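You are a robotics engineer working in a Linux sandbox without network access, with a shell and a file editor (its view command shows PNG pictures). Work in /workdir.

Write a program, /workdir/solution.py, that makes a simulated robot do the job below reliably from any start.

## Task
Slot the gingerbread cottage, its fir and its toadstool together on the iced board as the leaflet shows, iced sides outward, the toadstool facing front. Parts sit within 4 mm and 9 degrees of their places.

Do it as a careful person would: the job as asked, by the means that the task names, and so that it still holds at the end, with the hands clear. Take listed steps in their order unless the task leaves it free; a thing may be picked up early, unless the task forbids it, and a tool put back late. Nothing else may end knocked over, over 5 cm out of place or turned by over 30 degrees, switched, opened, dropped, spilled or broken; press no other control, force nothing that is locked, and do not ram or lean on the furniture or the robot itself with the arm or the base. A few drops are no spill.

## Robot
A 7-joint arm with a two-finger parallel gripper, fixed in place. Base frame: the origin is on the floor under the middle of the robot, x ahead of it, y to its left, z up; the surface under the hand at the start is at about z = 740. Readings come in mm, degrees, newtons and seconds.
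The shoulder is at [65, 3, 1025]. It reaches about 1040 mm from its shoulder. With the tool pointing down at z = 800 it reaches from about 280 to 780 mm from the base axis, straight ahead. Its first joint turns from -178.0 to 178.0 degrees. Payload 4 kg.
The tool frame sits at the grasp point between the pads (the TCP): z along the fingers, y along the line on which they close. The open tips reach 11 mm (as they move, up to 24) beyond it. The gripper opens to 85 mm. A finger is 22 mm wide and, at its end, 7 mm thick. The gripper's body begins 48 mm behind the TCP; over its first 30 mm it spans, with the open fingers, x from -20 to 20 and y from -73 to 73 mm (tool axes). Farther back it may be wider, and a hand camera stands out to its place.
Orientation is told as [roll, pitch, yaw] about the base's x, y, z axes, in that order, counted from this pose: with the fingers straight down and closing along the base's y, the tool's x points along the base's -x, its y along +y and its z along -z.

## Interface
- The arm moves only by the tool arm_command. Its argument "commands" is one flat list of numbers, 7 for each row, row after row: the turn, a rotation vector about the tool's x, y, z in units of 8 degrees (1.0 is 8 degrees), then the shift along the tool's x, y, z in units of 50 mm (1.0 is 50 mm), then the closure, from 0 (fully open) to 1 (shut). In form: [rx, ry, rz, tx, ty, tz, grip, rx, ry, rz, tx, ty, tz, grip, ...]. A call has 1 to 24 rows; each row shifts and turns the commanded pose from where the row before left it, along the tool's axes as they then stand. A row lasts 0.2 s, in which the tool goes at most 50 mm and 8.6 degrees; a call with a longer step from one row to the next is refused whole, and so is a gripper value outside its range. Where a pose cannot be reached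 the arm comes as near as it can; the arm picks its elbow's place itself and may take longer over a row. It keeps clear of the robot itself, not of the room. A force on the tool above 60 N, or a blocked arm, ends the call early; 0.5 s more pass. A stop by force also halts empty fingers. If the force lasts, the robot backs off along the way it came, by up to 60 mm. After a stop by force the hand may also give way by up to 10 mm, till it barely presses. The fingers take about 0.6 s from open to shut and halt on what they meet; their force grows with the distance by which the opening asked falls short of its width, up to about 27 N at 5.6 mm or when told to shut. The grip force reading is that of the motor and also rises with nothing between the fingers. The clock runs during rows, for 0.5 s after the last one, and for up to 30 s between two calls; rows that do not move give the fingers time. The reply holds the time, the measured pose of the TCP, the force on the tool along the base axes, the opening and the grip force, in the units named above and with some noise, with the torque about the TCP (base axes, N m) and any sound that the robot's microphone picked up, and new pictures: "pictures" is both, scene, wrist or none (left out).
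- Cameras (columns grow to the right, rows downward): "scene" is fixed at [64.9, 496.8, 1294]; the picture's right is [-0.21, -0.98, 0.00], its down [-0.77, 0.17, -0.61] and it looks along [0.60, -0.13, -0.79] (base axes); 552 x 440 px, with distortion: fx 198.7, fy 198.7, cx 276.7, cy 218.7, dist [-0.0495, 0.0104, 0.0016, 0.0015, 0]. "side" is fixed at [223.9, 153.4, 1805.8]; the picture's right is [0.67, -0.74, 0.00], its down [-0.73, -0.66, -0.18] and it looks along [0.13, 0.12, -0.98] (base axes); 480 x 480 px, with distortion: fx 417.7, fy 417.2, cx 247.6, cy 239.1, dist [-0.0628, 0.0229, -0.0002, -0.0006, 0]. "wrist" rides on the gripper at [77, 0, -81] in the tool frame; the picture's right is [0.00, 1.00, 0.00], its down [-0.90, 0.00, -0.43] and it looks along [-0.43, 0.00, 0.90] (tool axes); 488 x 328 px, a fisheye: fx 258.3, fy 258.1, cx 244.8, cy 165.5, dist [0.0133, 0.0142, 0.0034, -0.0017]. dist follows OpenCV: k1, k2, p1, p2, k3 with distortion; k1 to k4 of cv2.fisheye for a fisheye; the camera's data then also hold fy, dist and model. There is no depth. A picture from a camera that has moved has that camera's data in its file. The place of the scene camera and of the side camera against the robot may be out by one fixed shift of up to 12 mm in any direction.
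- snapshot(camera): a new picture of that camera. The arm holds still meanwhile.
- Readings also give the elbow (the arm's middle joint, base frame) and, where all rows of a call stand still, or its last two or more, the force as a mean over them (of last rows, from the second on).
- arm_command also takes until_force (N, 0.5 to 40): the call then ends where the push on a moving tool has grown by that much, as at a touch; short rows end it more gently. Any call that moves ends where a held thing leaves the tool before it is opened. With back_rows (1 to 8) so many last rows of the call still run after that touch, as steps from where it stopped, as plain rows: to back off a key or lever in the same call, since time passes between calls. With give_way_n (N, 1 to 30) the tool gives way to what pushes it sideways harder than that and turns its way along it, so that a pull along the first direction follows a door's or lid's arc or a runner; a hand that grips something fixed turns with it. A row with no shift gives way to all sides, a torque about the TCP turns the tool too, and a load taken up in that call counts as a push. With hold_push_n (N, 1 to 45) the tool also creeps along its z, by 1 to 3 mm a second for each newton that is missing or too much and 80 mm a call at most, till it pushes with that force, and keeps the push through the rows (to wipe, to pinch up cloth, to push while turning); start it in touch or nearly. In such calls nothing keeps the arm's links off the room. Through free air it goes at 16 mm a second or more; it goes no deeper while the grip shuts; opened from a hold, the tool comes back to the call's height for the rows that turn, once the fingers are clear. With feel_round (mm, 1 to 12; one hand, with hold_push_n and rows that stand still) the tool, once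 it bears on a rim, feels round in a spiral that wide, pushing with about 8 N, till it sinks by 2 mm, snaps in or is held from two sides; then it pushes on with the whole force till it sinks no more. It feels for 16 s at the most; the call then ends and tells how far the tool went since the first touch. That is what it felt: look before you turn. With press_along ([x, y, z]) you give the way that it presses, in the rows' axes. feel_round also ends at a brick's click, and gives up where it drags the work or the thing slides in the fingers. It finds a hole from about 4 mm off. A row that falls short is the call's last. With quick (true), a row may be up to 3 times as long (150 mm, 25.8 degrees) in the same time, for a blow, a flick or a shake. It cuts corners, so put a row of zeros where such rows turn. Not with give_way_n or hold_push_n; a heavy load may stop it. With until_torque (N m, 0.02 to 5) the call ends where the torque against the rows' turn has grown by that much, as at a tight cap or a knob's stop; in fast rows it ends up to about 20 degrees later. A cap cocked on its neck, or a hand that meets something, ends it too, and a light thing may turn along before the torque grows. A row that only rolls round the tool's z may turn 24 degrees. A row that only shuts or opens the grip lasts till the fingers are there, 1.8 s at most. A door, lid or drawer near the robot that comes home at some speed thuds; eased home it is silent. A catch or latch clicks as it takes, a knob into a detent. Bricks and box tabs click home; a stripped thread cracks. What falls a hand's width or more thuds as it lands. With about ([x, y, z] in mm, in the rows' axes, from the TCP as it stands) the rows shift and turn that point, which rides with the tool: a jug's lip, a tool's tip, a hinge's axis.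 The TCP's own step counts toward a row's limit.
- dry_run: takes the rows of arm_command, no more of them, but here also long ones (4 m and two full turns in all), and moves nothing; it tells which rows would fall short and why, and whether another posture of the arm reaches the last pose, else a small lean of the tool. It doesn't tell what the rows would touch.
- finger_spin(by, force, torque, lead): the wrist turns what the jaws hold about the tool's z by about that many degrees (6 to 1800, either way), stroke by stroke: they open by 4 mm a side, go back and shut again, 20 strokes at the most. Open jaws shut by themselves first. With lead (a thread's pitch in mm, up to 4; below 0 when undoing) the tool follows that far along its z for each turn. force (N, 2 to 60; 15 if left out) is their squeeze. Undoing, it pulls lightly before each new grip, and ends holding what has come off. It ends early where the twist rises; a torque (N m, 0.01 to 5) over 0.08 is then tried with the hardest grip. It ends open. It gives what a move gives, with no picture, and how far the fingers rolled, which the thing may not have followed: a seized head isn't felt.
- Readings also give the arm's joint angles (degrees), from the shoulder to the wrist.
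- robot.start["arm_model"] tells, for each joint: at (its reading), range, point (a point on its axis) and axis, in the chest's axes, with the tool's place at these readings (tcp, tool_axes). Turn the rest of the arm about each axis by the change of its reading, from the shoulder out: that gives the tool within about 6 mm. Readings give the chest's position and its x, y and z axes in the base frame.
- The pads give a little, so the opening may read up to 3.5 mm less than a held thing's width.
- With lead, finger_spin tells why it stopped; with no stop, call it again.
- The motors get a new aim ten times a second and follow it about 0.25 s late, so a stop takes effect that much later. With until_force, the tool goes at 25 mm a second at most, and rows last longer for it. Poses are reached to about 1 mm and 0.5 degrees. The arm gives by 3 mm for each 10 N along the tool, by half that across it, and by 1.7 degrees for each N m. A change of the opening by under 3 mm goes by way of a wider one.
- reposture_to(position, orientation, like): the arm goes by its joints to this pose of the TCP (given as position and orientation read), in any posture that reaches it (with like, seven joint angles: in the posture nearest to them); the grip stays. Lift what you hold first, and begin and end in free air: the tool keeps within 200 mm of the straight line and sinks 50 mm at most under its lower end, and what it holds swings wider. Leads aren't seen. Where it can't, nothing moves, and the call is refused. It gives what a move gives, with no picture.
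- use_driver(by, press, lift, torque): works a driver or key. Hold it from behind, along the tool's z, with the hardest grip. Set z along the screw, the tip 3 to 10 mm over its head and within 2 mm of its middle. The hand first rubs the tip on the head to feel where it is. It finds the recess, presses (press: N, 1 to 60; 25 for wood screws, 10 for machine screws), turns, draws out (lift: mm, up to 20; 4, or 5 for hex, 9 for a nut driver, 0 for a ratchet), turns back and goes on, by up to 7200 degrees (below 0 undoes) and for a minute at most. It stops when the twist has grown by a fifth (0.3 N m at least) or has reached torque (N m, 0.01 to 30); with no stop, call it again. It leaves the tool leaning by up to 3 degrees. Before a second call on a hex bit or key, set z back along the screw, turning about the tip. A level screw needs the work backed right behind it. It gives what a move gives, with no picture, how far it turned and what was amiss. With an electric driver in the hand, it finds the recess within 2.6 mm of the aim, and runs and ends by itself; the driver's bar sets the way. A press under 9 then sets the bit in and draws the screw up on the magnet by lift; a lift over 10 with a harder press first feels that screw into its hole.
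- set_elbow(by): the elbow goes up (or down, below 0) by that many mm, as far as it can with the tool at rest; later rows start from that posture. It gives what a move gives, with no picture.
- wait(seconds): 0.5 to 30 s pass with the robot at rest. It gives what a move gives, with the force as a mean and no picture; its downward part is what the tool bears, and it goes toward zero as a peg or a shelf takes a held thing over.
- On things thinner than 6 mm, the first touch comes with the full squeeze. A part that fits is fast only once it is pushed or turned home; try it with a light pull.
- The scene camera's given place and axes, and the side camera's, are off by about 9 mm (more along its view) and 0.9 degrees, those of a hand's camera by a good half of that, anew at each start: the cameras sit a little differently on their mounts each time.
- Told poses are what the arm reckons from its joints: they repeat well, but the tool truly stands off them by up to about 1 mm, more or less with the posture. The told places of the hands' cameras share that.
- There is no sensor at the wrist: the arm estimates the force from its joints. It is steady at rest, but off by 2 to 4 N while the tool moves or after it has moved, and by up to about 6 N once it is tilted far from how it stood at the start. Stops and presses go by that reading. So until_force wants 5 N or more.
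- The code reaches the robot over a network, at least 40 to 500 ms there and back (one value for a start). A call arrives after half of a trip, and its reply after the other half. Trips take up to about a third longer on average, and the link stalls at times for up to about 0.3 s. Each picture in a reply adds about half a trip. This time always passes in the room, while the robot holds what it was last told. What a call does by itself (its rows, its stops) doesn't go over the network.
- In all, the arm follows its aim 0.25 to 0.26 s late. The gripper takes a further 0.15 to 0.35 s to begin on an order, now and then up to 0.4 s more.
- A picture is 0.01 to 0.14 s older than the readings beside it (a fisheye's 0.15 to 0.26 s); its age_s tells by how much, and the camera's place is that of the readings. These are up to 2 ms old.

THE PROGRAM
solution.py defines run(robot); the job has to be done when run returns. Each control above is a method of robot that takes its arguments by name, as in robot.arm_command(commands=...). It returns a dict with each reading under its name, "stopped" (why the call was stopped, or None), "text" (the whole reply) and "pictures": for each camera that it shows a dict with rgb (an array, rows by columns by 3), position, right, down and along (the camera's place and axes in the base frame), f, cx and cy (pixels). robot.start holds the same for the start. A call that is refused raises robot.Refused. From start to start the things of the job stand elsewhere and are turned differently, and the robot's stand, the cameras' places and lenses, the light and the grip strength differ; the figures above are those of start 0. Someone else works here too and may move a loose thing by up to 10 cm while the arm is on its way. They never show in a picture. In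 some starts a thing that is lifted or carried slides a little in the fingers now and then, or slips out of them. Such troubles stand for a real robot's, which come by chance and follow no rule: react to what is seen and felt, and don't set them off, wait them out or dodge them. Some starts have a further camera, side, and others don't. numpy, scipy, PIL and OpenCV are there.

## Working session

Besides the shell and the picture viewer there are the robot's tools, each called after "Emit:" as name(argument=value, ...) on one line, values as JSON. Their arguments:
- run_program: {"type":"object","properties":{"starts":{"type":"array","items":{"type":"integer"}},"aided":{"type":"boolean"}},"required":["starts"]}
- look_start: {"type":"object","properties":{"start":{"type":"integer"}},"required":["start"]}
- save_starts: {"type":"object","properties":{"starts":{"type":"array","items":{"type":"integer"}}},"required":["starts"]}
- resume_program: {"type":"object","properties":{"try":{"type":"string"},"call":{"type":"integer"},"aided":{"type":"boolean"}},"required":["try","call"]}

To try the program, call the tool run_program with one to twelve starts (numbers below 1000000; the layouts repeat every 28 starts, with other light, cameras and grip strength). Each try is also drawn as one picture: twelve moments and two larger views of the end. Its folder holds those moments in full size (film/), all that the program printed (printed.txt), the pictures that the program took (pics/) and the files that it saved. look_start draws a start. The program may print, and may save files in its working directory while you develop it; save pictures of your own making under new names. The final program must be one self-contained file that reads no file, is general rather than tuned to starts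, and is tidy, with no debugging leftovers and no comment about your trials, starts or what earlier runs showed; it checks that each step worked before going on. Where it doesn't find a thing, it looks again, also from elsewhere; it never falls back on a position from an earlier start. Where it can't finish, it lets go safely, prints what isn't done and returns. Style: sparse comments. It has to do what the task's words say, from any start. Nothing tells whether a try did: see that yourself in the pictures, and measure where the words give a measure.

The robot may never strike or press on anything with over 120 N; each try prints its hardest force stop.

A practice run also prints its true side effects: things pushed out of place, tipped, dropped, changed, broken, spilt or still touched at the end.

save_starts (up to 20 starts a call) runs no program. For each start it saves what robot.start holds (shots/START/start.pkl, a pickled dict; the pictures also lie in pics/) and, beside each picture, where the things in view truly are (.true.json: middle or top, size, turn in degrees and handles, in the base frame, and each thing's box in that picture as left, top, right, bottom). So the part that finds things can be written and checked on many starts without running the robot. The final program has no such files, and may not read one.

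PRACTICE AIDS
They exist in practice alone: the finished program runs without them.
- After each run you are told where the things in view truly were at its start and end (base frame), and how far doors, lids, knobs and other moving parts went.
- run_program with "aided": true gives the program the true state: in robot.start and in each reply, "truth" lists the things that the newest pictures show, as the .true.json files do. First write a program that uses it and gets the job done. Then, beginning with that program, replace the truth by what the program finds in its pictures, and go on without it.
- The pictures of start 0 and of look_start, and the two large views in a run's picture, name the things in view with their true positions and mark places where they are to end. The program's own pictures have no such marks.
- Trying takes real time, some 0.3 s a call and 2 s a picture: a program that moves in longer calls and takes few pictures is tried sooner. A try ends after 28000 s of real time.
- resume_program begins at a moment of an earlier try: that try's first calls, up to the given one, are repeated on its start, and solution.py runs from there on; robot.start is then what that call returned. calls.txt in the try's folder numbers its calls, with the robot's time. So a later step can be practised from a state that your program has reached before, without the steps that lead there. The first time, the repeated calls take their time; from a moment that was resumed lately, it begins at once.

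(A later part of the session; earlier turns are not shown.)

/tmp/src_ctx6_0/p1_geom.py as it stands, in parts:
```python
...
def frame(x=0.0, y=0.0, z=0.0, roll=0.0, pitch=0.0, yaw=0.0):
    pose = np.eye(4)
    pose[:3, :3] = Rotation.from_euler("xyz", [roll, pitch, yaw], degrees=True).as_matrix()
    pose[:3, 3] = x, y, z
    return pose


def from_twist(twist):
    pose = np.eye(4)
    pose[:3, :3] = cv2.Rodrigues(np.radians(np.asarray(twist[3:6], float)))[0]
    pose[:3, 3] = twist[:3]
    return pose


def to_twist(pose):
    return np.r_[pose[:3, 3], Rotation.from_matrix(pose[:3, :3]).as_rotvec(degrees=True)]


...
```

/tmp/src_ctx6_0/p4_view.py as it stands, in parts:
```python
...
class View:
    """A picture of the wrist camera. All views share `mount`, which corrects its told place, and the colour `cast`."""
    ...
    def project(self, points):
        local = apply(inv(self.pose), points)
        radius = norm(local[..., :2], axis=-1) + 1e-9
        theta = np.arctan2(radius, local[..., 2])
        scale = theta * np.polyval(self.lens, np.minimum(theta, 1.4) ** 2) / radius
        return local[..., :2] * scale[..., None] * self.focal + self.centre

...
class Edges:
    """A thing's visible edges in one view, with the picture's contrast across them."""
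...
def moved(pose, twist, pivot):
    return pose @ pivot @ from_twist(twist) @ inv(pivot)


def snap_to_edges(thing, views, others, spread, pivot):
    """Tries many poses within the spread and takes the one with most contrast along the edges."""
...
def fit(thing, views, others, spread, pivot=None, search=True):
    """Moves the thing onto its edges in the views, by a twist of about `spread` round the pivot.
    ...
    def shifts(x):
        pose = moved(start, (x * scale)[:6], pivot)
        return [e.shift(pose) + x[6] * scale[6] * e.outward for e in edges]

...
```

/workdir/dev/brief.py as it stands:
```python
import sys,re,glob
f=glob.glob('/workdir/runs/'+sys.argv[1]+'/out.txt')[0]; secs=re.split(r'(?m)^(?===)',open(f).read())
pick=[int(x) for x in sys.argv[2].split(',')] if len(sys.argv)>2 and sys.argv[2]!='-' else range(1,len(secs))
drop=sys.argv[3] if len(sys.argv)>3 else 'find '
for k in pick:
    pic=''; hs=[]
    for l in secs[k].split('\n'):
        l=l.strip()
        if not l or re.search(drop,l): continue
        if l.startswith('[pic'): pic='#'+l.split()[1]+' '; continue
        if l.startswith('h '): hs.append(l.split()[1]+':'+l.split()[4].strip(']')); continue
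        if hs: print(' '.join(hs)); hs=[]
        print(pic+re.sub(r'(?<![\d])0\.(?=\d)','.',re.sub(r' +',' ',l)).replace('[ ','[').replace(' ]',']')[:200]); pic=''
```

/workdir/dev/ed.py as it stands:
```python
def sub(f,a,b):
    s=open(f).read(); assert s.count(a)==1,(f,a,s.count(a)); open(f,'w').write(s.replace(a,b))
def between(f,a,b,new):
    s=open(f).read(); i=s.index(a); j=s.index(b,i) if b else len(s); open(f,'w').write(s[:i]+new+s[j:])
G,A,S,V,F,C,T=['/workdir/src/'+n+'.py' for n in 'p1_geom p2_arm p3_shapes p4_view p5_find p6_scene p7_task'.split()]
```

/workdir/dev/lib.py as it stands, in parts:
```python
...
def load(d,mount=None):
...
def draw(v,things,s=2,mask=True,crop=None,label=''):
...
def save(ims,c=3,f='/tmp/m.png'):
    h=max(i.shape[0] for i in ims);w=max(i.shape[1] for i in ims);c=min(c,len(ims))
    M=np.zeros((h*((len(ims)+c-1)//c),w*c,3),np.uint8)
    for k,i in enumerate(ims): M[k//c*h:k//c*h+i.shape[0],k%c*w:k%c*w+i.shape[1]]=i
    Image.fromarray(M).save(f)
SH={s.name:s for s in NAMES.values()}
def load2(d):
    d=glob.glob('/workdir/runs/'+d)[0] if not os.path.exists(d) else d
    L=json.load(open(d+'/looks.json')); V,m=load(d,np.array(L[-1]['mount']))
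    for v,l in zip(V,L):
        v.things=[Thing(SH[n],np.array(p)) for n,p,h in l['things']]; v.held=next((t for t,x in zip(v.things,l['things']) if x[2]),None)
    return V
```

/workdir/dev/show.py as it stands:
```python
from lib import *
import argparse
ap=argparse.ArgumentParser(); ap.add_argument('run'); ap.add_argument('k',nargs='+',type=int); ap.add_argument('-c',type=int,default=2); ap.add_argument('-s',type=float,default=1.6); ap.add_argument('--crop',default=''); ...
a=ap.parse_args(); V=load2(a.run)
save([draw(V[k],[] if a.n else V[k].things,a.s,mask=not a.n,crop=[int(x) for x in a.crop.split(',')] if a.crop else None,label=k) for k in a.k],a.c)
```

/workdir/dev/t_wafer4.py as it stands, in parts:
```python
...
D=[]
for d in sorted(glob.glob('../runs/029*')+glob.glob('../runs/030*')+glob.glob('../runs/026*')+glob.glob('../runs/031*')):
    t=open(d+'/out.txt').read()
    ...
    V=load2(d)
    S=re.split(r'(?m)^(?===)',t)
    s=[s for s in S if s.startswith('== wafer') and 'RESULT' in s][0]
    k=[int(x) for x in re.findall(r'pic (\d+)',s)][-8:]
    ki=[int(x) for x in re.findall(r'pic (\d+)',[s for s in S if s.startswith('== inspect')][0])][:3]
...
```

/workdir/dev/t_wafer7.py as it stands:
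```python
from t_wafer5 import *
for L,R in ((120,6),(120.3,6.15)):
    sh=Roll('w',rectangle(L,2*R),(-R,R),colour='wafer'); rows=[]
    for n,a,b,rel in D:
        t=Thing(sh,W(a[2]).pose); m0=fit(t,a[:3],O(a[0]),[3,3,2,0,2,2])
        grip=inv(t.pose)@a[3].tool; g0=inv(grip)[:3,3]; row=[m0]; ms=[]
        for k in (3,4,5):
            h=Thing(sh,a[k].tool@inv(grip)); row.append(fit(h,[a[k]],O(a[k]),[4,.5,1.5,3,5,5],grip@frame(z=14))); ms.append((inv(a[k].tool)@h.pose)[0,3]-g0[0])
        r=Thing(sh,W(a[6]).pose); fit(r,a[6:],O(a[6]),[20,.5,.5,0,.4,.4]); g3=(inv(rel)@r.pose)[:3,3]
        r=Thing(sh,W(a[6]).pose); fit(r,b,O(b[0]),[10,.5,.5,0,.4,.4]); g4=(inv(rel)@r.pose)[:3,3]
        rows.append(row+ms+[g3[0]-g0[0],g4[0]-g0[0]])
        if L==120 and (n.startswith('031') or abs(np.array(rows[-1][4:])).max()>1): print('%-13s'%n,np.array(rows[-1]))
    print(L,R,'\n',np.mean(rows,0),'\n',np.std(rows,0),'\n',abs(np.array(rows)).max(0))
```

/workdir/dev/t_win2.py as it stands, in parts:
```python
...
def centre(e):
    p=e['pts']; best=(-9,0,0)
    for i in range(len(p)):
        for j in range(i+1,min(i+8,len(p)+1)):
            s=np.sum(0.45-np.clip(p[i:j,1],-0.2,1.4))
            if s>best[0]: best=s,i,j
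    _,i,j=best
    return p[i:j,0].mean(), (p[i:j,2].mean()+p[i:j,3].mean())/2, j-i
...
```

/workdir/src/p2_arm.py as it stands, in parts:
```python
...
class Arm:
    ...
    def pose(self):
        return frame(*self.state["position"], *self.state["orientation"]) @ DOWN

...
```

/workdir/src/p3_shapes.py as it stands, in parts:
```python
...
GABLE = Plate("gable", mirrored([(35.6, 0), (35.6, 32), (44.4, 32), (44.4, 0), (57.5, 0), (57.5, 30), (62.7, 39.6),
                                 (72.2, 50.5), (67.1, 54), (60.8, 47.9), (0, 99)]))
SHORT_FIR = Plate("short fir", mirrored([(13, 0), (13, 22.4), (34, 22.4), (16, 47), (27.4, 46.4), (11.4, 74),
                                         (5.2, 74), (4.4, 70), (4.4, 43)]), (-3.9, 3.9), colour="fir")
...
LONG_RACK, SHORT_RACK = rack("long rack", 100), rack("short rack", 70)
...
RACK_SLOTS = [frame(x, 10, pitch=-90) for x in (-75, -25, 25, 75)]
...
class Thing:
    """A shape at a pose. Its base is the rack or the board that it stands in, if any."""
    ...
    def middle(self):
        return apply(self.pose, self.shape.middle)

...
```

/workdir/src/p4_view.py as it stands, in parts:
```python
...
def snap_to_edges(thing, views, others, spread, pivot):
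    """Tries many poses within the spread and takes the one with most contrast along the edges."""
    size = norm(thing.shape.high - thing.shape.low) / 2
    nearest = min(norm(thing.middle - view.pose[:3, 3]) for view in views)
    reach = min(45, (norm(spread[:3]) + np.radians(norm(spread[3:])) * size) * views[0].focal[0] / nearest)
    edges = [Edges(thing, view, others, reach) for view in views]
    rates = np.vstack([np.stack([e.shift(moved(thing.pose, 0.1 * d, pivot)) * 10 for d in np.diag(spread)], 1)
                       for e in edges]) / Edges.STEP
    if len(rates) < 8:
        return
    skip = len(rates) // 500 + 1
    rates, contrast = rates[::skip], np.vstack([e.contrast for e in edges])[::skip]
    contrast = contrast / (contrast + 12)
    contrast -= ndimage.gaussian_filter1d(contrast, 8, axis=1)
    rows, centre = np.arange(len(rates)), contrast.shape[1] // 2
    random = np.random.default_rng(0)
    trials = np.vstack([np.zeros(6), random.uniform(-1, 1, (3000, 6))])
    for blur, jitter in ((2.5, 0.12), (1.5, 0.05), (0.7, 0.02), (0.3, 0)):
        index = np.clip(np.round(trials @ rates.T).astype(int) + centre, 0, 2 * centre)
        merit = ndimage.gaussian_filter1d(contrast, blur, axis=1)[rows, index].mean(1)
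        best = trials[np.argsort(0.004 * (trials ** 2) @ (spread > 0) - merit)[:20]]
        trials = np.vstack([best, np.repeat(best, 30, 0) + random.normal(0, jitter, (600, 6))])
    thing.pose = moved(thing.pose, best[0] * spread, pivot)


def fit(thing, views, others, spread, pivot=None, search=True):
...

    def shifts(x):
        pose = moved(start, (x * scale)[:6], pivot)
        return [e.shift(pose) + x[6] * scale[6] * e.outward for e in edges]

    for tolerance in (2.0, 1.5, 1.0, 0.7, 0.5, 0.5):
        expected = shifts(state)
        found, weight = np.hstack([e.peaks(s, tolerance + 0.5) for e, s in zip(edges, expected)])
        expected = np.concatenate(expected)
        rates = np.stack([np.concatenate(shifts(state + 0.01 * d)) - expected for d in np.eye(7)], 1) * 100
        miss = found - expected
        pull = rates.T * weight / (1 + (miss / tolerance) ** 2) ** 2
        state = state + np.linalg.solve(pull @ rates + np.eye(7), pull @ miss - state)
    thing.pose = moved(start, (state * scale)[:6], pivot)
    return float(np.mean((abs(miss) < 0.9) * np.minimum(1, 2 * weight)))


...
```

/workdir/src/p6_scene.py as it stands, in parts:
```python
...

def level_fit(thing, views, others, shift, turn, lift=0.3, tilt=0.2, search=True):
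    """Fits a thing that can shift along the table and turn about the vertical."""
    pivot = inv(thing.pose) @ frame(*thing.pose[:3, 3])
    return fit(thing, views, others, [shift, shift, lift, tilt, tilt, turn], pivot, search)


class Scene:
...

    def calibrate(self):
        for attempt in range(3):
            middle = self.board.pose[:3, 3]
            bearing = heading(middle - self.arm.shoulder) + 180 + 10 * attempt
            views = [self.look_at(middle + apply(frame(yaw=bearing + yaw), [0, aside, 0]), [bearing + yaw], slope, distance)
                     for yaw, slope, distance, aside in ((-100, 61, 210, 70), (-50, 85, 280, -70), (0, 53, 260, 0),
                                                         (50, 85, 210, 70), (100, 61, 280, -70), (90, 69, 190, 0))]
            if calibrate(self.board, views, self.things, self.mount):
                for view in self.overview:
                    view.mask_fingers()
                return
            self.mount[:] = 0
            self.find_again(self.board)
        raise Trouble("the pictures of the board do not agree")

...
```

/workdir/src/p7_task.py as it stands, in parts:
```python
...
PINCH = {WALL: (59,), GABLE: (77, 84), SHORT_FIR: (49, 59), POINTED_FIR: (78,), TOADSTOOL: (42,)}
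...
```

```bash
cd /workdir; python dev/brief.py 031_start109 4,5,8,12,13 | cut -c1-170 | grep -v "find stray" | head -90; grep -n "stock\|calibrate" runs/031_start109/out.txt | cut -c1-400; awk '/^== gable/{n++} n==2' runs/031_start109/out.txt | head -8
```

```text
== gable call 169
#54 base long rack .88 [-0. .13 .05 -.02 .02 -0.]
refit gable 2 .42 [-.68 .26 -1.44 -4.45 -1.23 -.73]
refit gable 2 .31 [-1.64 -3.13 5.38 .21 -.47 -.75]
#68 TROUBLE the gable is nowhere to be seen
== gable call 203
#70 base long rack .87 [-.12 -.18 .08 -.03 .09 .03]
refit gable 2 .38 [-.55 -1.13 -1.45 3.98 2.66 -.45]
refit gable 2 .46 [-1.12 1.35 -3.46 5.08 3.25 -3.08]
#84 TROUBLE the gable is nowhere to be seen
== gable call 308
#118 base long rack .87 [-.14 -.04 .09 -.02 .01 0.]
refit gable 2 .75 [-.38 -.45 -2.02 .02 .32 -.33]
plan 1.4 pick [32. 728. 839. -127. 8. -6.] put [12. 572. 846. 25. -4. 9.]
#119 refit gable 1 .95 [-.06 -.05 .07 -.06 .02 .04]
refit gable 3 .83 [.07 .08 -.03 .03 .02 0.]
settle 3 [-.67 .29 1.38]
squeeze 6.4 6.8 4.7 4.7
#121 base board .83 [-.11 .5 .06 -.01 -.03 -.13]
stayed [.66]
gauge .86 [-.16 0. -.02 0. .01 0.] 6.8 4.6
#122 base board .87 [-.13 -.01 .06 .01 -.04 0.]
settle 20 [.03 -.53 -.28]
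resistance .1 [.11 -.76 -.36]
resistance .4 [.07 -.18 -.24]
#123 stayed [.9]
resistance .1 [.15 -.18 .25]
#124 stayed [.81 .9]
#126 base board .88 [.23 -.16 -.12 -.07 .01 .03]
refit gable 2 .77 [.05 -.98 .58 .04 -.19 .11]
RESULT gable [1.16 .23] [.05 -.98 .58 .04 -.19 .11]
== short fir call 439
#152 base short rack .83 [-.17 -.29 .16 -.03 .02 -.01]
refit short fir 2 .64 [-.04 -.21 -.22 .4 -.01 .23]
plan 1.8 pick [-26. 671. 811. 110. -0. -0.] put [5. 454. 808. 32. 0. -0.]
#153 refit short fir 1 .78 [.6 .05 .74 -.63 .58 -.07]
refit short fir 3 .59 [-.23 .09 .16 -.09 .05 .1]
TROUBLE the short fir has moved
== short fir call 447
#155 base short rack .84 [-.05 -.16 -.04 -.03 .01 -0.]
refit short fir 2 .66 [-.11 .07 -.52 .32 -.39 .47]
plan 1.9 pick [-26. 671. 811. -70. -1. -0.] put [5. 454. 808. 32. 0. -0.]
#156 refit short fir 1 .88 [-.45 .01 .9 -.35 .15 .03]
refit short fir 3 .6 [.39 -.03 .17 -.48 .06 .02]
TROUBLE the short fir has moved
25:calibrate 6 [-3.68  5.03 -5.99 -0.02  0.19 -0.28  3.99  1.7   5.86  0.35  0.27] 0.9532710280373832
50:stock {(0, 'toadstool'): 0.52, (0, 'pointed fir'): 0.8, (0, 'short fir'): 0.48, (1, 'toadstool'): 0.43, (1, 'pointed fir'): 0.4, (1, 'short fir'): 0.67, (2, 'toadstool'): 0.75, (2, 'pointed fir'): 0.43, (2, 'short fir'): 0.32, (3, 'toadstool'): 0.36, (3, 'pointed fir'): 0.3, (3, 'short fir'): 0.27} [0.8  0.7  0.74]
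57:stock {(0, 'wall'): 0.82, (0, 'gable'): 0.27, (1, 'wall'): 0.78, (1, 'gable'): 0.34, (2, 'wall'): 0.32, (2, 'gable'): 0.8, (3, 'wall'): 0.43, (3, 'gable'): 0.65} [0.83 0.77 0.79 0.67]
== gable call 169
      [pic 53 call 171]
      [pic 54 call 173]
      base long rack 0.88 [-0.    0.13  0.05 -0.02  0.02 -0.  ]
      refit gable 2 0.42 [-0.68  0.26 -1.44 -4.45 -1.23 -0.73]
      refit gable 2 0.31 [-1.64 -3.13  5.38  0.21 -0.47 -0.75]
      [pic 55 call 175]
      [pic 56 call 177]
```

```bash
cd /workdir/dev; export OMP_NUM_THREADS=1; python - <<'E'
from lib import *
V=load2('031_start109'); ims=[]
for k,sh in ((53,GABLE),(54,GABLE),(117,GABLE),(118,GABLE),(151,SHORT_FIR),(152,SHORT_FIR)):
    v=V[k]; t=max((t for t in v.things if t.shape is sh),key=lambda t:norm(t.middle[:2])); c=v.project(t.middle)
    ims.append(draw(v,[t],2.6,mask=False,crop=[c[0]-105,max(0,c[1]-85),c[0]+105,c[1]+85],label=k)); print(k,v.rgb.mean())
save(ims)
E
```

```text
53 98.68400972944156
54 85.0637224276956
117 87.29489662468346
118 79.42488837798214
151 122.50914634146342
152 122.84037010195922
```

View /tmp/m.png

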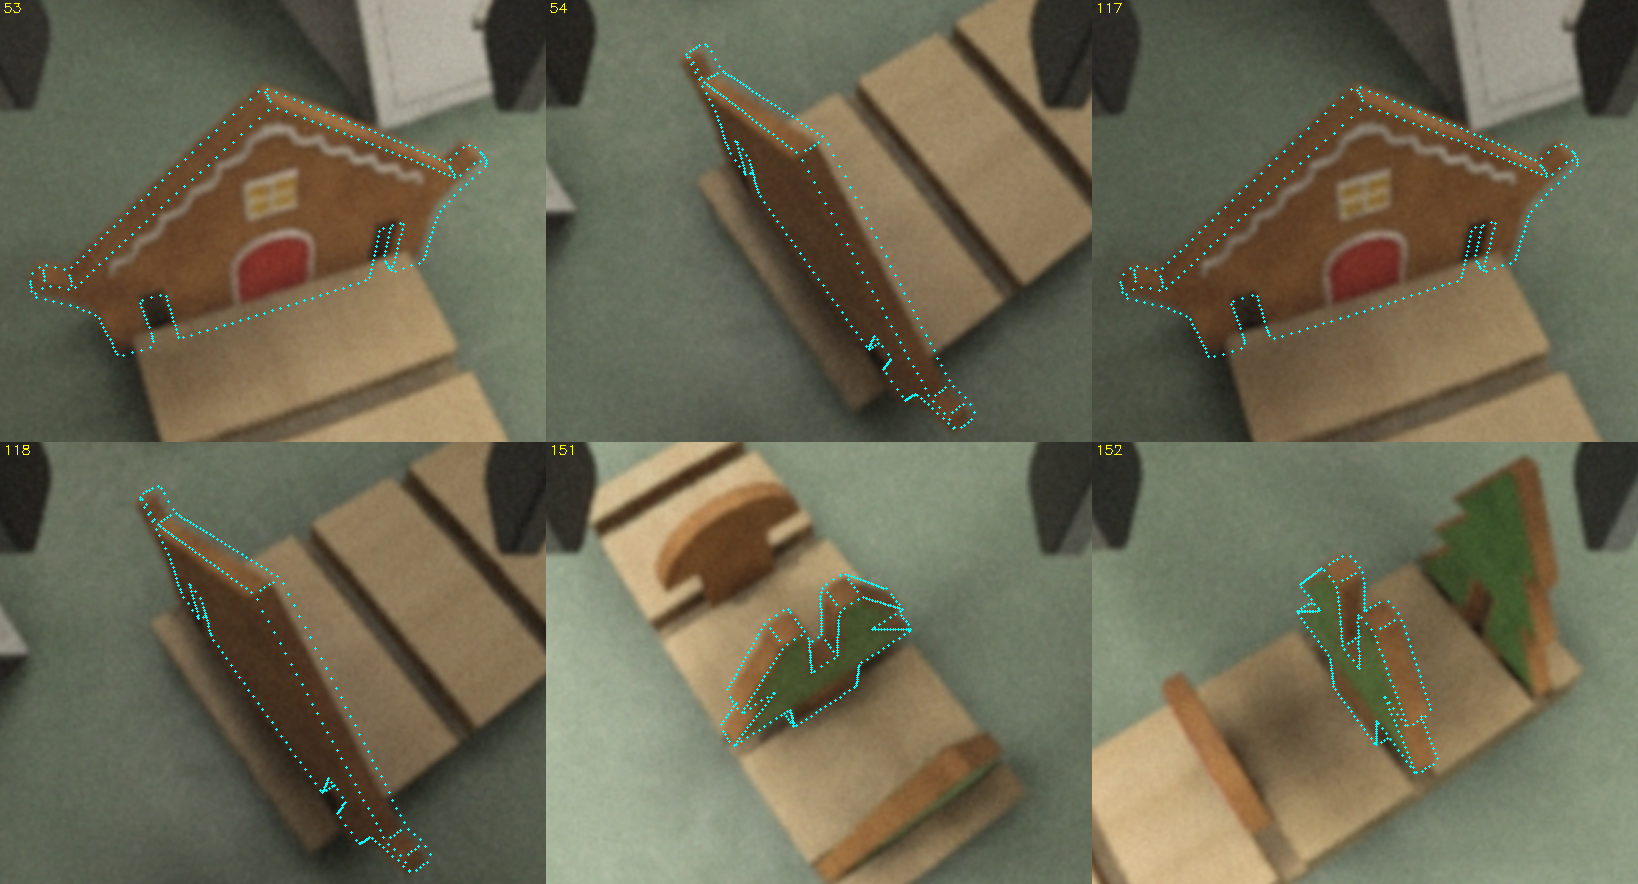

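```bash
cd /workdir/dev; export OMP_NUM_THREADS=1; cat > mk_fits.py <<'E'
from lib import *
import re
def strip(v): 
    return dict(rgb=v.rgb,f=v.focal[0],fy=v.focal[1],cx=v.centre[0],cy=v.centre[1],dist=list(v.lens[:-1][::-1]),tool=v.tool,opening=v.opening,mount=v.mount,cast=v.cast)
out=[]
for d in sorted(sum((glob.glob('../runs/'+r+'*') for r in sys.argv[1:]),[])):
    t=open(d+'/out.txt').read(); V=load2(d)
    for s in re.split(r'(?m)^(?===)',t)[1:]:
        name=s[3:s.index(' call')]
        if name not in SH or SH[name] not in PINCH or 'squeeze' not in s: continue
        k=[int(x) for x in re.findall(r'pic (\d+)',s[:s.index('squeeze')])][-3:]
        i=V[k[2]+1].things.index(V[k[2]+1].held)
        out.append((d[8:],i,[strip(V[j]) for j in k],[(t.shape.name,t.pose) for t in V[k[2]].things],V[k[0]].things[i].pose))
pickle.dump(out,open('/tmp/fits.pkl','wb')); print(len(out))
E
python mk_fits.py 030 031
cat > t_fits.py <<'E'
from lib import *
import time
if len(sys.argv)>1: exec(open(sys.argv[1]).read())
rng=np.random.default_rng(1); S=np.array([3,1,2,4,2,1.]); R=[]; t0=time.time(); N=[]
for name,i,views,things,p0 in pickle.load(open('/tmp/fits.pkl','rb')):
    V=[View(j,j['tool'],j['opening'],j['mount'],j['cast']) for j in views]; T=[Thing(SH[n],p) for n,p in things]; part=T.pop(i)
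    for start in (p0,part.pose@from_twist(rng.uniform(-1,1,6)*S*[1,.5,1,.5,.3,.3])):
        t=Thing(part.shape,start); m=fit(t,V[:2],T,S); R.append((m,norm(t.points-part.points,axis=1).max()))
        if m<0.64 or R[-1][1]>2: print(name,part.shape.name,np.array(R[-1]))
    t=Thing(part.shape,part.pose@frame(*rng.choice([-1,1],3)*[9,0,9])); N.append(fit(t,V[:2],T,S))
R=np.array(R); print('true',np.percentile(R[:,0],[0,1,5,25,50]),'err',np.percentile(R[:,1],[50,95,99,100]),'false',np.percentile(N,[50,90,99,100]),'t',(time.time()-t0)/len(R)/1.5)
E
python t_fits.py
```

```text
158
031_start109 short fir [0.63 0.38]
031_start109 short fir [0.62 0.31]
true [0.62 0.65 0.71 0.77 0.84] err [0.07 0.33 0.9  1.79] false [0.31 0.37 0.4  0.42] t 0.040091986897625505
```

```bash
cd /workdir/dev; export OMP_NUM_THREADS=1; cat > t_fits2.py <<'E'
from lib import *
if len(sys.argv)>1: exec(open(sys.argv[1]).read())
V=load2('031_start109'); i=V[120].things.index(V[120].held); true=V[119].things[i]; S=np.array([3,1,2,4,2,1.])
for k in (53,69,85,101,117):
    T=list(V[k+2].things); p=T.pop(i); p0=V[k].things[i].pose
    o=[]
    for start,srch,pl in ((p0,True,1),(p0,True,4),(p0,False,1),(true.pose,False,1)):
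        t=Thing(GABLE,start); m=fit(t,V[k:k+2],T,S*pl,search=srch); o.append('%.2f/%.1f'%(m,norm(t.points-true.points,axis=1).max()))
    print(k,to_twist(inv(p0)@true.pose),*o)
rack=next(t for t in V[119].things if t.shape is LONG_RACK)
print(to_twist(inv(rack.pose@RACK_SLOTS[3])@true.pose),to_twist(inv(rack.pose@RACK_SLOTS[3]@frame(pitch=180))@true.pose))
E
python t_fits2.py; grep "base long rack" ../runs/031_start109/out.txt | head -5; grep -h "refit \(wall\|gable\|short fir\|pointed fir\|toadstool\) 2" ../runs/031*/out.txt | tr -d '[]' | awk '{n=NF; if($(n-6)>0.62){for(i=0;i<6;i++){s[i]+=$(n-5+i)^2; if($(n-5+i)^2>m[i])m[i]=$(n-5+i)^2};c++}} END{for(i=0;i<6;i++) printf "%.2f/%.2f ",sqrt(s[i]/c),sqrt(m[i]); print c}'
```

```text
53 [-0.44 -0.34 -1.77  0.07  0.4  -0.21] 0.39/7.3 0.47/9.0 0.73/0.5 0.79/0.6
69 [-0.45 -0.47 -1.77  0.08  0.38 -0.23] 0.38/7.3 0.40/7.5 0.75/0.4 0.80/0.5
85 [-0.41 -0.32 -1.89  0.05  0.29 -0.26] 0.81/0.4 0.46/8.6 0.75/0.4 0.82/0.4
101 [-0.45 -0.36 -1.89  0.04  0.31 -0.28] 0.77/0.4 0.77/0.5 0.72/0.3 0.77/0.4
117 [-0.31 -0.49 -1.88  0.03  0.33 -0.31] 0.78/0.1 0.77/0.1 0.74/0.1 0.77/0.1
[ 0.12 -0.72 -0.02 -0.4  -0.17 -0.26] [ -0.12  -0.72   0.02  -0.41 179.82   0.63]
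      base long rack 0.84 [ 0.05  0.11  0.51 -0.   -0.26 -0.02]
      base long rack 0.85 [-1.67 -0.22 -0.18 -0.03 -0.02  0.04]
      base long rack 0.89 [ 0.34  0.09 -0.27 -0.03  0.01 -0.01]
      base long rack 0.88 [-0.    0.13  0.05 -0.02  0.02 -0.  ]
      base long rack 0.87 [-0.12 -0.18  0.08 -0.03  0.09  0.03]
0.46/1.37 0.56/1.73 0.67/2.19 0.47/2.68 0.30/1.46 0.19/0.67 170
```

```bash
cd /workdir; export OMP_NUM_THREADS=1; PYTHONPATH=dev python - <<'E'
from ed import *
sub(V,'''    """Tries many poses within the spread and takes the one with most contrast along the edges."""''','''    """Of many twists within the spread, the one that gives most contrast along the thing's edges."""''')
sub(V,'''    if len(rates) < 8:
        return
''','''    if len(rates) < 8:
        return np.zeros(6)
''')
between(V,'''    thing.pose = moved(thing.pose, best[0] * spread, pivot)''','''    def shifts(x):''','''    return best[0] * spread


def refine(thing, views, others, spread, pivot, twist):
    """Draws the thing's edges, from this twist on, onto the nearest ones of the pictures. Gives match and pose."""
    start, guess = thing.pose, Thing(thing.shape, moved(thing.pose, twist, pivot))
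    edges = [e for e in (Edges(guess, view, others, 6) for view in views) if len(e.local)]
    if sum(len(e.local) for e in edges) < 12:
        return 0.0, start
    scale = np.r_[spread, 0.15]
    state = np.r_[twist, 0] / np.maximum(scale, 1e-6)

''')
between(V,'''    thing.pose = moved(start, (state * scale)[:6], pivot)''','''def calibrate(''','''    return float(np.mean((abs(miss) < 0.9) * np.minimum(1, 2 * weight))), moved(start, (state * scale)[:6], pivot)


def fit(thing, views, others, spread, pivot=None):
    """Moves the thing onto its edges in the views, by a twist of about `spread` round the pivot.

    Returns the match: the share of its visible edges that the pictures bear out.
    """
    others = [other for other in others if other is not thing]
    problem = thing, views, others, np.array(spread, float), np.eye(4) if pivot is None else pivot
    near, far = refine(*problem, np.zeros(6)), refine(*problem, snap_to_edges(*problem))
    match, thing.pose = near if near[0] > far[0] + 0.03 else far
    return match


''')
sub(C,"lift=0.3, tilt=0.2, search=True):","lift=0.3, tilt=0.2):")
sub(C,"pivot, search)","pivot)")
E
cd dev; sed -i 's/,(p0,False,1),(true.pose,False,1))/)/; s/,search=srch//' t_fits2.py; python t_fits2.py | head -5; python t_fits.py; python t_wafer7.py | grep -A3 "^120 "; cd ..; python - <<'E'
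import re,glob,collections,numpy as np
D=collections.defaultdict(list)
for f in glob.glob('runs/029*/out.txt')+glob.glob('runs/03*/out.txt'):
    for m in re.finditer(r'(refit [a-z ]+\d|base [a-z ]+|gauge) ([\d.]+) ',open(f).read()): D[m[1]].append(float(m[2]))
for k in sorted(D): print(k,len(D[k]),np.sort(D[k])[:10],np.median(D[k]))
E
```

```text
53 [-0.44 -0.34 -1.77  0.07  0.4  -0.21] 0.73/0.5 0.73/0.6
69 [-0.45 -0.47 -1.77  0.08  0.38 -0.23] 0.75/0.4 0.75/0.4
85 [-0.41 -0.32 -1.89  0.05  0.29 -0.26] 0.81/0.4 0.75/0.4
101 [-0.45 -0.36 -1.89  0.04  0.31 -0.28] 0.77/0.4 0.77/0.5
117 [-0.31 -0.49 -1.88  0.03  0.33 -0.31] 0.78/0.1 0.77/0.1
031_start109 short fir [0.63 0.38]
031_start109 short fir [0.62 0.31]
true [0.62 0.65 0.71 0.77 0.84] err [0.07 0.34 0.9  1.79] false [0.31 0.37 0.4  0.47] t 0.060878498644768436
120 6 
 [0.91 0.95 0.88 0.9  0.02 0.04 0.26 0.03 0.19] 
 [0.04 0.04 0.07 0.04 0.34 0.29 0.87 0.28 0.82] 
 [1.   1.   1.   1.   1.07 1.19 4.02 0.76 4.74]
base board 1059 [0.59 0.63 0.67 0.68 0.74 0.77 0.77 0.77 0.78 0.78] 0.94
base long rack 128 [0.7  0.72 0.73 0.73 0.73 0.74 0.74 0.75 0.75 0.75] 0.83
base short rack 92 [0.54 0.57 0.58 0.74 0.75 0.75 0.76 0.76 0.77 0.77] 0.83
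gauge 372 [0.36 0.4  0.41 0.42 0.44 0.57 0.57 0.58 0.59 0.6 ] 0.845
refit gable 1 62 [0.75 0.75 0.76 0.79 0.79 0.81 0.85 0.85 0.87 0.87] 0.93
refit gable 2 134 [0.31 0.38 0.38 0.39 0.4  0.42 0.46 0.47 0.69 0.74] 0.83
refit gable 3 122 [0.57 0.57 0.68 0.69 0.71 0.71 0.71 0.72 0.73 0.73] 0.835
refit pointed fir 1 30 [0.66 0.68 0.78 0.79 0.79 0.79 0.8  0.84 0.84 0.84] 0.895
refit pointed fir 2 61 [0.62 0.64 0.64 0.64 0.67 0.67 0.67 0.69 0.69 0.7 ] 0.75
refit pointed fir 3 60 [0.62 0.63 0.64 0.64 0.65 0.67 0.68 0.68 0.68 0.69] 0.75
refit roof panel 1 67 [0.1  0.18 0.81 0.82 0.88 0.88 0.89 0.89 0.9  0.9 ] 0.97
refit roof panel 2 62 [0.7  0.72 0.72 0.75 0.75 0.75 0.77 0.77 0.78 0.78] 0.865
refit roof panel 3 125 [0.67 0.69 0.7  0.7  0.71 0.71 0.72 0.73 0.73 0.74] 0.86
refit short fir 1 32 [0.71 0.71 0.75 0.75 0.76 0.77 0.77 0.78 0.78 0.78] 0.82
refit short fir 2 64 [0.61 0.63 0.64 0.66 0.69 0.69 0.7  0.7  0.7  0.71] 0.76
refit short fir 3 62 [0.59 0.6  0.62 0.65 0.65 0.67 0.68 0.69 0.69 0.7 ] 0.77
refit toadstool 1 30 [0.62 0.7  0.73 0.78 0.78 0.82 0.82 0.83 0.83 0.86] 0.885
refit toadstool 2 61 [0.71 0.73 0.75 0.76 0.78 0.79 0.8  0.8  0.8  0.8 ] 0.85
refit toadstool 3 60 [0.73 0.75 0.77 0.77 0.78 0.79 0.8  0.81 0.81 0.81] 0.855
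refit wafer roll 1 48 [0.32 0.33 0.39 0.39 0.43 0.53 0.65 0.86 0.88 0.88] 0.97
refit wafer roll 2 44 [0.53 0.57 0.61 0.66 0.67 0.68 0.7  0.7  0.71 0.71] 0.835
refit wafer roll 3 72 [0.65 0.65 0.67 0.72 0.73 0.76 0.78 0.78 0.79 0.79] 0.93
refit wall 1 62 [0.81 0.83 0.84 0.85 0.85 0.85 0.86 0.86 0.86 0.87] 0.93
refit wall 2 125 [0.76 0.77 0.78 0.78 0.78 0.79 0.79 0.79 0.79 0.79] 0.86
refit wall 3 122 [0.59 0.68 0.69 0.71 0.72 0.73 0.74 0.76 0.76 0.77] 0.87
```

```bash
cd /workdir; grep calibrate runs/031_start{106,98,109,104}/out.txt runs/030_start98/out.txt; python dev/brief.py 031_start106 1 | cut -c1-150 | grep -v "squeeze\|stayed\|REGRIP" | head -60
```

```text
runs/031_start106/out.txt:calibrate 6 [ 3.39  0.02  8.62  0.1   0.15 -0.38 -5.08  0.81 -7.45  0.54  0.23] 0.9484808454425363
runs/031_start98/out.txt:calibrate 6 [-2.18 -3.42 -9.47 -0.11 -0.39 -0.04  5.18 -6.05  8.07 -0.11  0.39] 0.9059515062454078
runs/031_start109/out.txt:calibrate 6 [-3.68  5.03 -5.99 -0.02  0.19 -0.28  3.99  1.7   5.86  0.35  0.27] 0.9532710280373832
runs/031_start104/out.txt:calibrate 6 [-4.75 -0.33 -6.1  -0.27 -0.09 -0.05 -3.12 -3.91  5.35 -0.03  0.15] 0.9590973201692524
runs/030_start98/out.txt:calibrate 6 [-1.6  -2.61 -9.46  0.02 -0.49  0.03  5.18 -6.72  7.53 -0.19  0.39] 0.9162826420890937
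== wall call 50
#24 base long rack .7 [1.55 -.3 .76 -.02 -.15 .01]
refit wall 2 .87 [.99 -.75 -1.8 .28 .25 .34]
plan .0 pick [81. 632. 821. -107. -0. 0.] put [59. 674. 818. 95. -0. 0.]
#25 refit wall 1 .85 [.16 -.04 -.05 .27 -.02 -.06]
refit wall 3 .86 [-.11 -.06 .01 -.14 .01 .08]
settle 2 [-.3 .18 .37]
#27 base board .96 [.44 .72 -.09 .05 .06 -.08]
gauge .73 [.14 .11 -.01 0. -0. 0.] 6.7 2.7
#28 base board .96 [-.07 -.13 -.09 .03 .05 0.]
settle 15 [.04 -.36 .56]
resistance 3.7 [-.02 .19 -2.29]
BLOCKED
#29 base board .97 [-.23 .07 0. -0. -0. -.03]
#30 gauge .78 [.32 .03 .01 0. -0. 0.] 6.7 3.0
#31 base board .96 [.24 -.1 .06 .02 .01 .01]
gauge .73 [-.03 .01 .01 -0. 0. 0.] 6.7 2.7
#32 base board .97 [-.08 .02 .02 .01 .01 0.]
settle 10 [-.13 .09 -.52]
resistance 3.3 [-.12 .16 -2.04]
BLOCKED
#33 base board .96 [-.21 .17 -.12 .02 .01 .01]
#34 gauge .78 [-.89 -.02 .08 -0. .01 -0.] 6.7 3.1
#35 base board .96 [.36 -.07 .01 .01 -.05 .01]
gauge .74 [.01 .01 .06 -0. .01 0.] 6.7 2.8
#36 base board .97 [-.03 -.13 -.01 .01 .02 -.02]
settle 10 [-.5 .23 .38]
resistance 2.8 [-.26 .31 -2.39]
BLOCKED
#37 base board .96 [-.08 -.05 .12 -.03 .01 .05]
#38 gauge .79 [-.14 .02 .02 0. 0. -0.] 6.7 3.2
#39 base board .96 [-.02 .25 -.1 -.02 0. .02]
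gauge .77 [-.04 -.01 .02 0. 0. -0.] 6.7 3.3
#40 base board .97 [.08 -.09 .08 -.01 .02 -.02]
settle 6 [.26 .11 .36]
resistance 2.7 [.28 .55 -2.13]
BLOCKED
#41 base board .97 [-.13 -.09 .08 .01 -.04 -.05]
#42 gauge .95 [-1.3 -.16 .08 -0. .02 -0.] 6.7 3.3
#43 base board .97 [.2 -.15 -.04 -.02 -.01 -0.]
gauge .9 [-.07 -.03 .08 0. .02 -0.] 6.7 3.5
#44 base board .97 [-.01 .06 .03 -0. .02 -.01]
settle 10 [.05 -.28 -.05]
resistance .4 [-.31 .23 -.24]
resistance 1.6 [-2. .3 -.73]
BLOCKED
#46 base board .97 [-.02 -.04 -.05 .03 .03 .04]
#47 gauge .91 [-.12 -.01 .1 0. .02 0.] 6.7 3.5
#48 base board .96 [-.05 .19 -.07 .01 0. -.01]
gauge .89 [-.07 -.01 .09 -0. .02 0.] 6.7 2.9
#49 base board .97 [-.13 -.09 -.01 .04 -.01 .01]
settle 10 [.03 -.09 -.38]
resistance 3.5 [.07 .54 -2.07]
BLOCKED
#50 base board .97 [.31 -.08 .08 -.04 -.02 -.04]
#51 gauge .79 [.35 .17 .07 0. .01 -0.] 6.7 3.3
#52 base board .97 [-.33 -.23 -.02 .01 -.02 .02]
gauge .76 [-0. .02 .03 0. 0. -0.] 6.7 3.3
#53 base board .96 [.02 .12 .02 -0. .02 -.03]
settle 12 [-.05 -.22 .32]
```

```bash
cd /workdir; export OMP_NUM_THREADS=1; python dev/brief.py 031_start106 1 | cut -c1-150 | grep -v "squeeze\|stayed\|REGRIP" | tail -n +61; for s in 106 98; do grep RESULT runs/031_start$s/out.txt | head -10; done; cd dev; python show.py 031_start106 27 31 43 52 -c 2 -s 3.4 --crop 130,30,360,310
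```

```text
resistance -.1 [.07 .18 .33]
resistance -.5 [-.96 -.08 .44]
resistance -.3 [-.42 -.48 .33]
#57 base board .97 [-.44 .24 .5 -.17 -.16 -.01]
refit wall 2 .79 [-.46 -.92 -.52 -.19 -.27 .32]
RESULT wall [1.3 .46] [-.46 -.92 -.52 -.19 -.27 .32]
   RESULT wall [1.3  0.46] [-0.46 -0.92 -0.52 -0.19 -0.27  0.32]
   RESULT wall [1.11 0.22] [-0.23 -1.02  0.36  0.12  0.06 -0.17]
   RESULT gable [1.63 0.39] [-1.02 -1.24 -0.28  0.35  0.18  0.04]
   RESULT gable [1.08 0.57] [ 0.35 -0.99  0.55 -0.53  0.17 -0.1 ]
   RESULT roof panel [0.81 0.4 ] [ 0.37 -0.14 -0.7  -0.26 -0.08  0.29]
   RESULT roof panel [0.97 0.71] [-0.14  0.2  -0.94 -0.14 -0.22  0.66]
   RESULT wafer roll [3.1  0.18] [ 3.09 -0.05 -0.23  0.    0.04  0.18]
   RESULT short fir [1.1  0.78] [ 0.03 -1.07  0.33 -0.76 -0.06 -0.17]
   RESULT pointed fir [1.11 0.43] [-0.19 -1.05  0.   -0.4  -0.16 -0.05]
   RESULT toadstool [1.54 0.53] [ 0.73 -1.27  0.57 -0.39 -0.35 -0.1 ]
   RESULT wall [1.38 0.35] [-0.36 -1.37 -0.01  0.01 -0.01 -0.35]
   RESULT wall [1.33 0.24] [-0.14 -1.08 -0.64 -0.17  0.13  0.11]
   RESULT gable [1.94 0.77] [ 0.94 -1.28 -0.49 -0.69  0.34 -0.03]
   RESULT gable [1.57 0.4 ] [-0.34 -1.52 -0.33  0.38  0.1   0.06]
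   RESULT roof panel [1.51 0.24] [ 0.88 -0.37 -1.17  0.17 -0.05 -0.16]
   RESULT roof panel [1.09 0.35] [-0.09  0.63 -0.89  0.16 -0.29 -0.11]
   RESULT wafer roll [1.61 0.27] [-1.58 -0.08 -0.32  0.    0.23 -0.15]
   RESULT short fir [1.09 0.63] [-0.28 -1.02 -0.49  0.62 -0.03  0.14]
   RESULT pointed fir [2.1  0.36] [-1.37 -1.14 -1.05  0.03  0.35  0.09]
   RESULT toadstool [1.86 0.38] [-0.25 -1.73  0.82 -0.33 -0.17  0.01]
```

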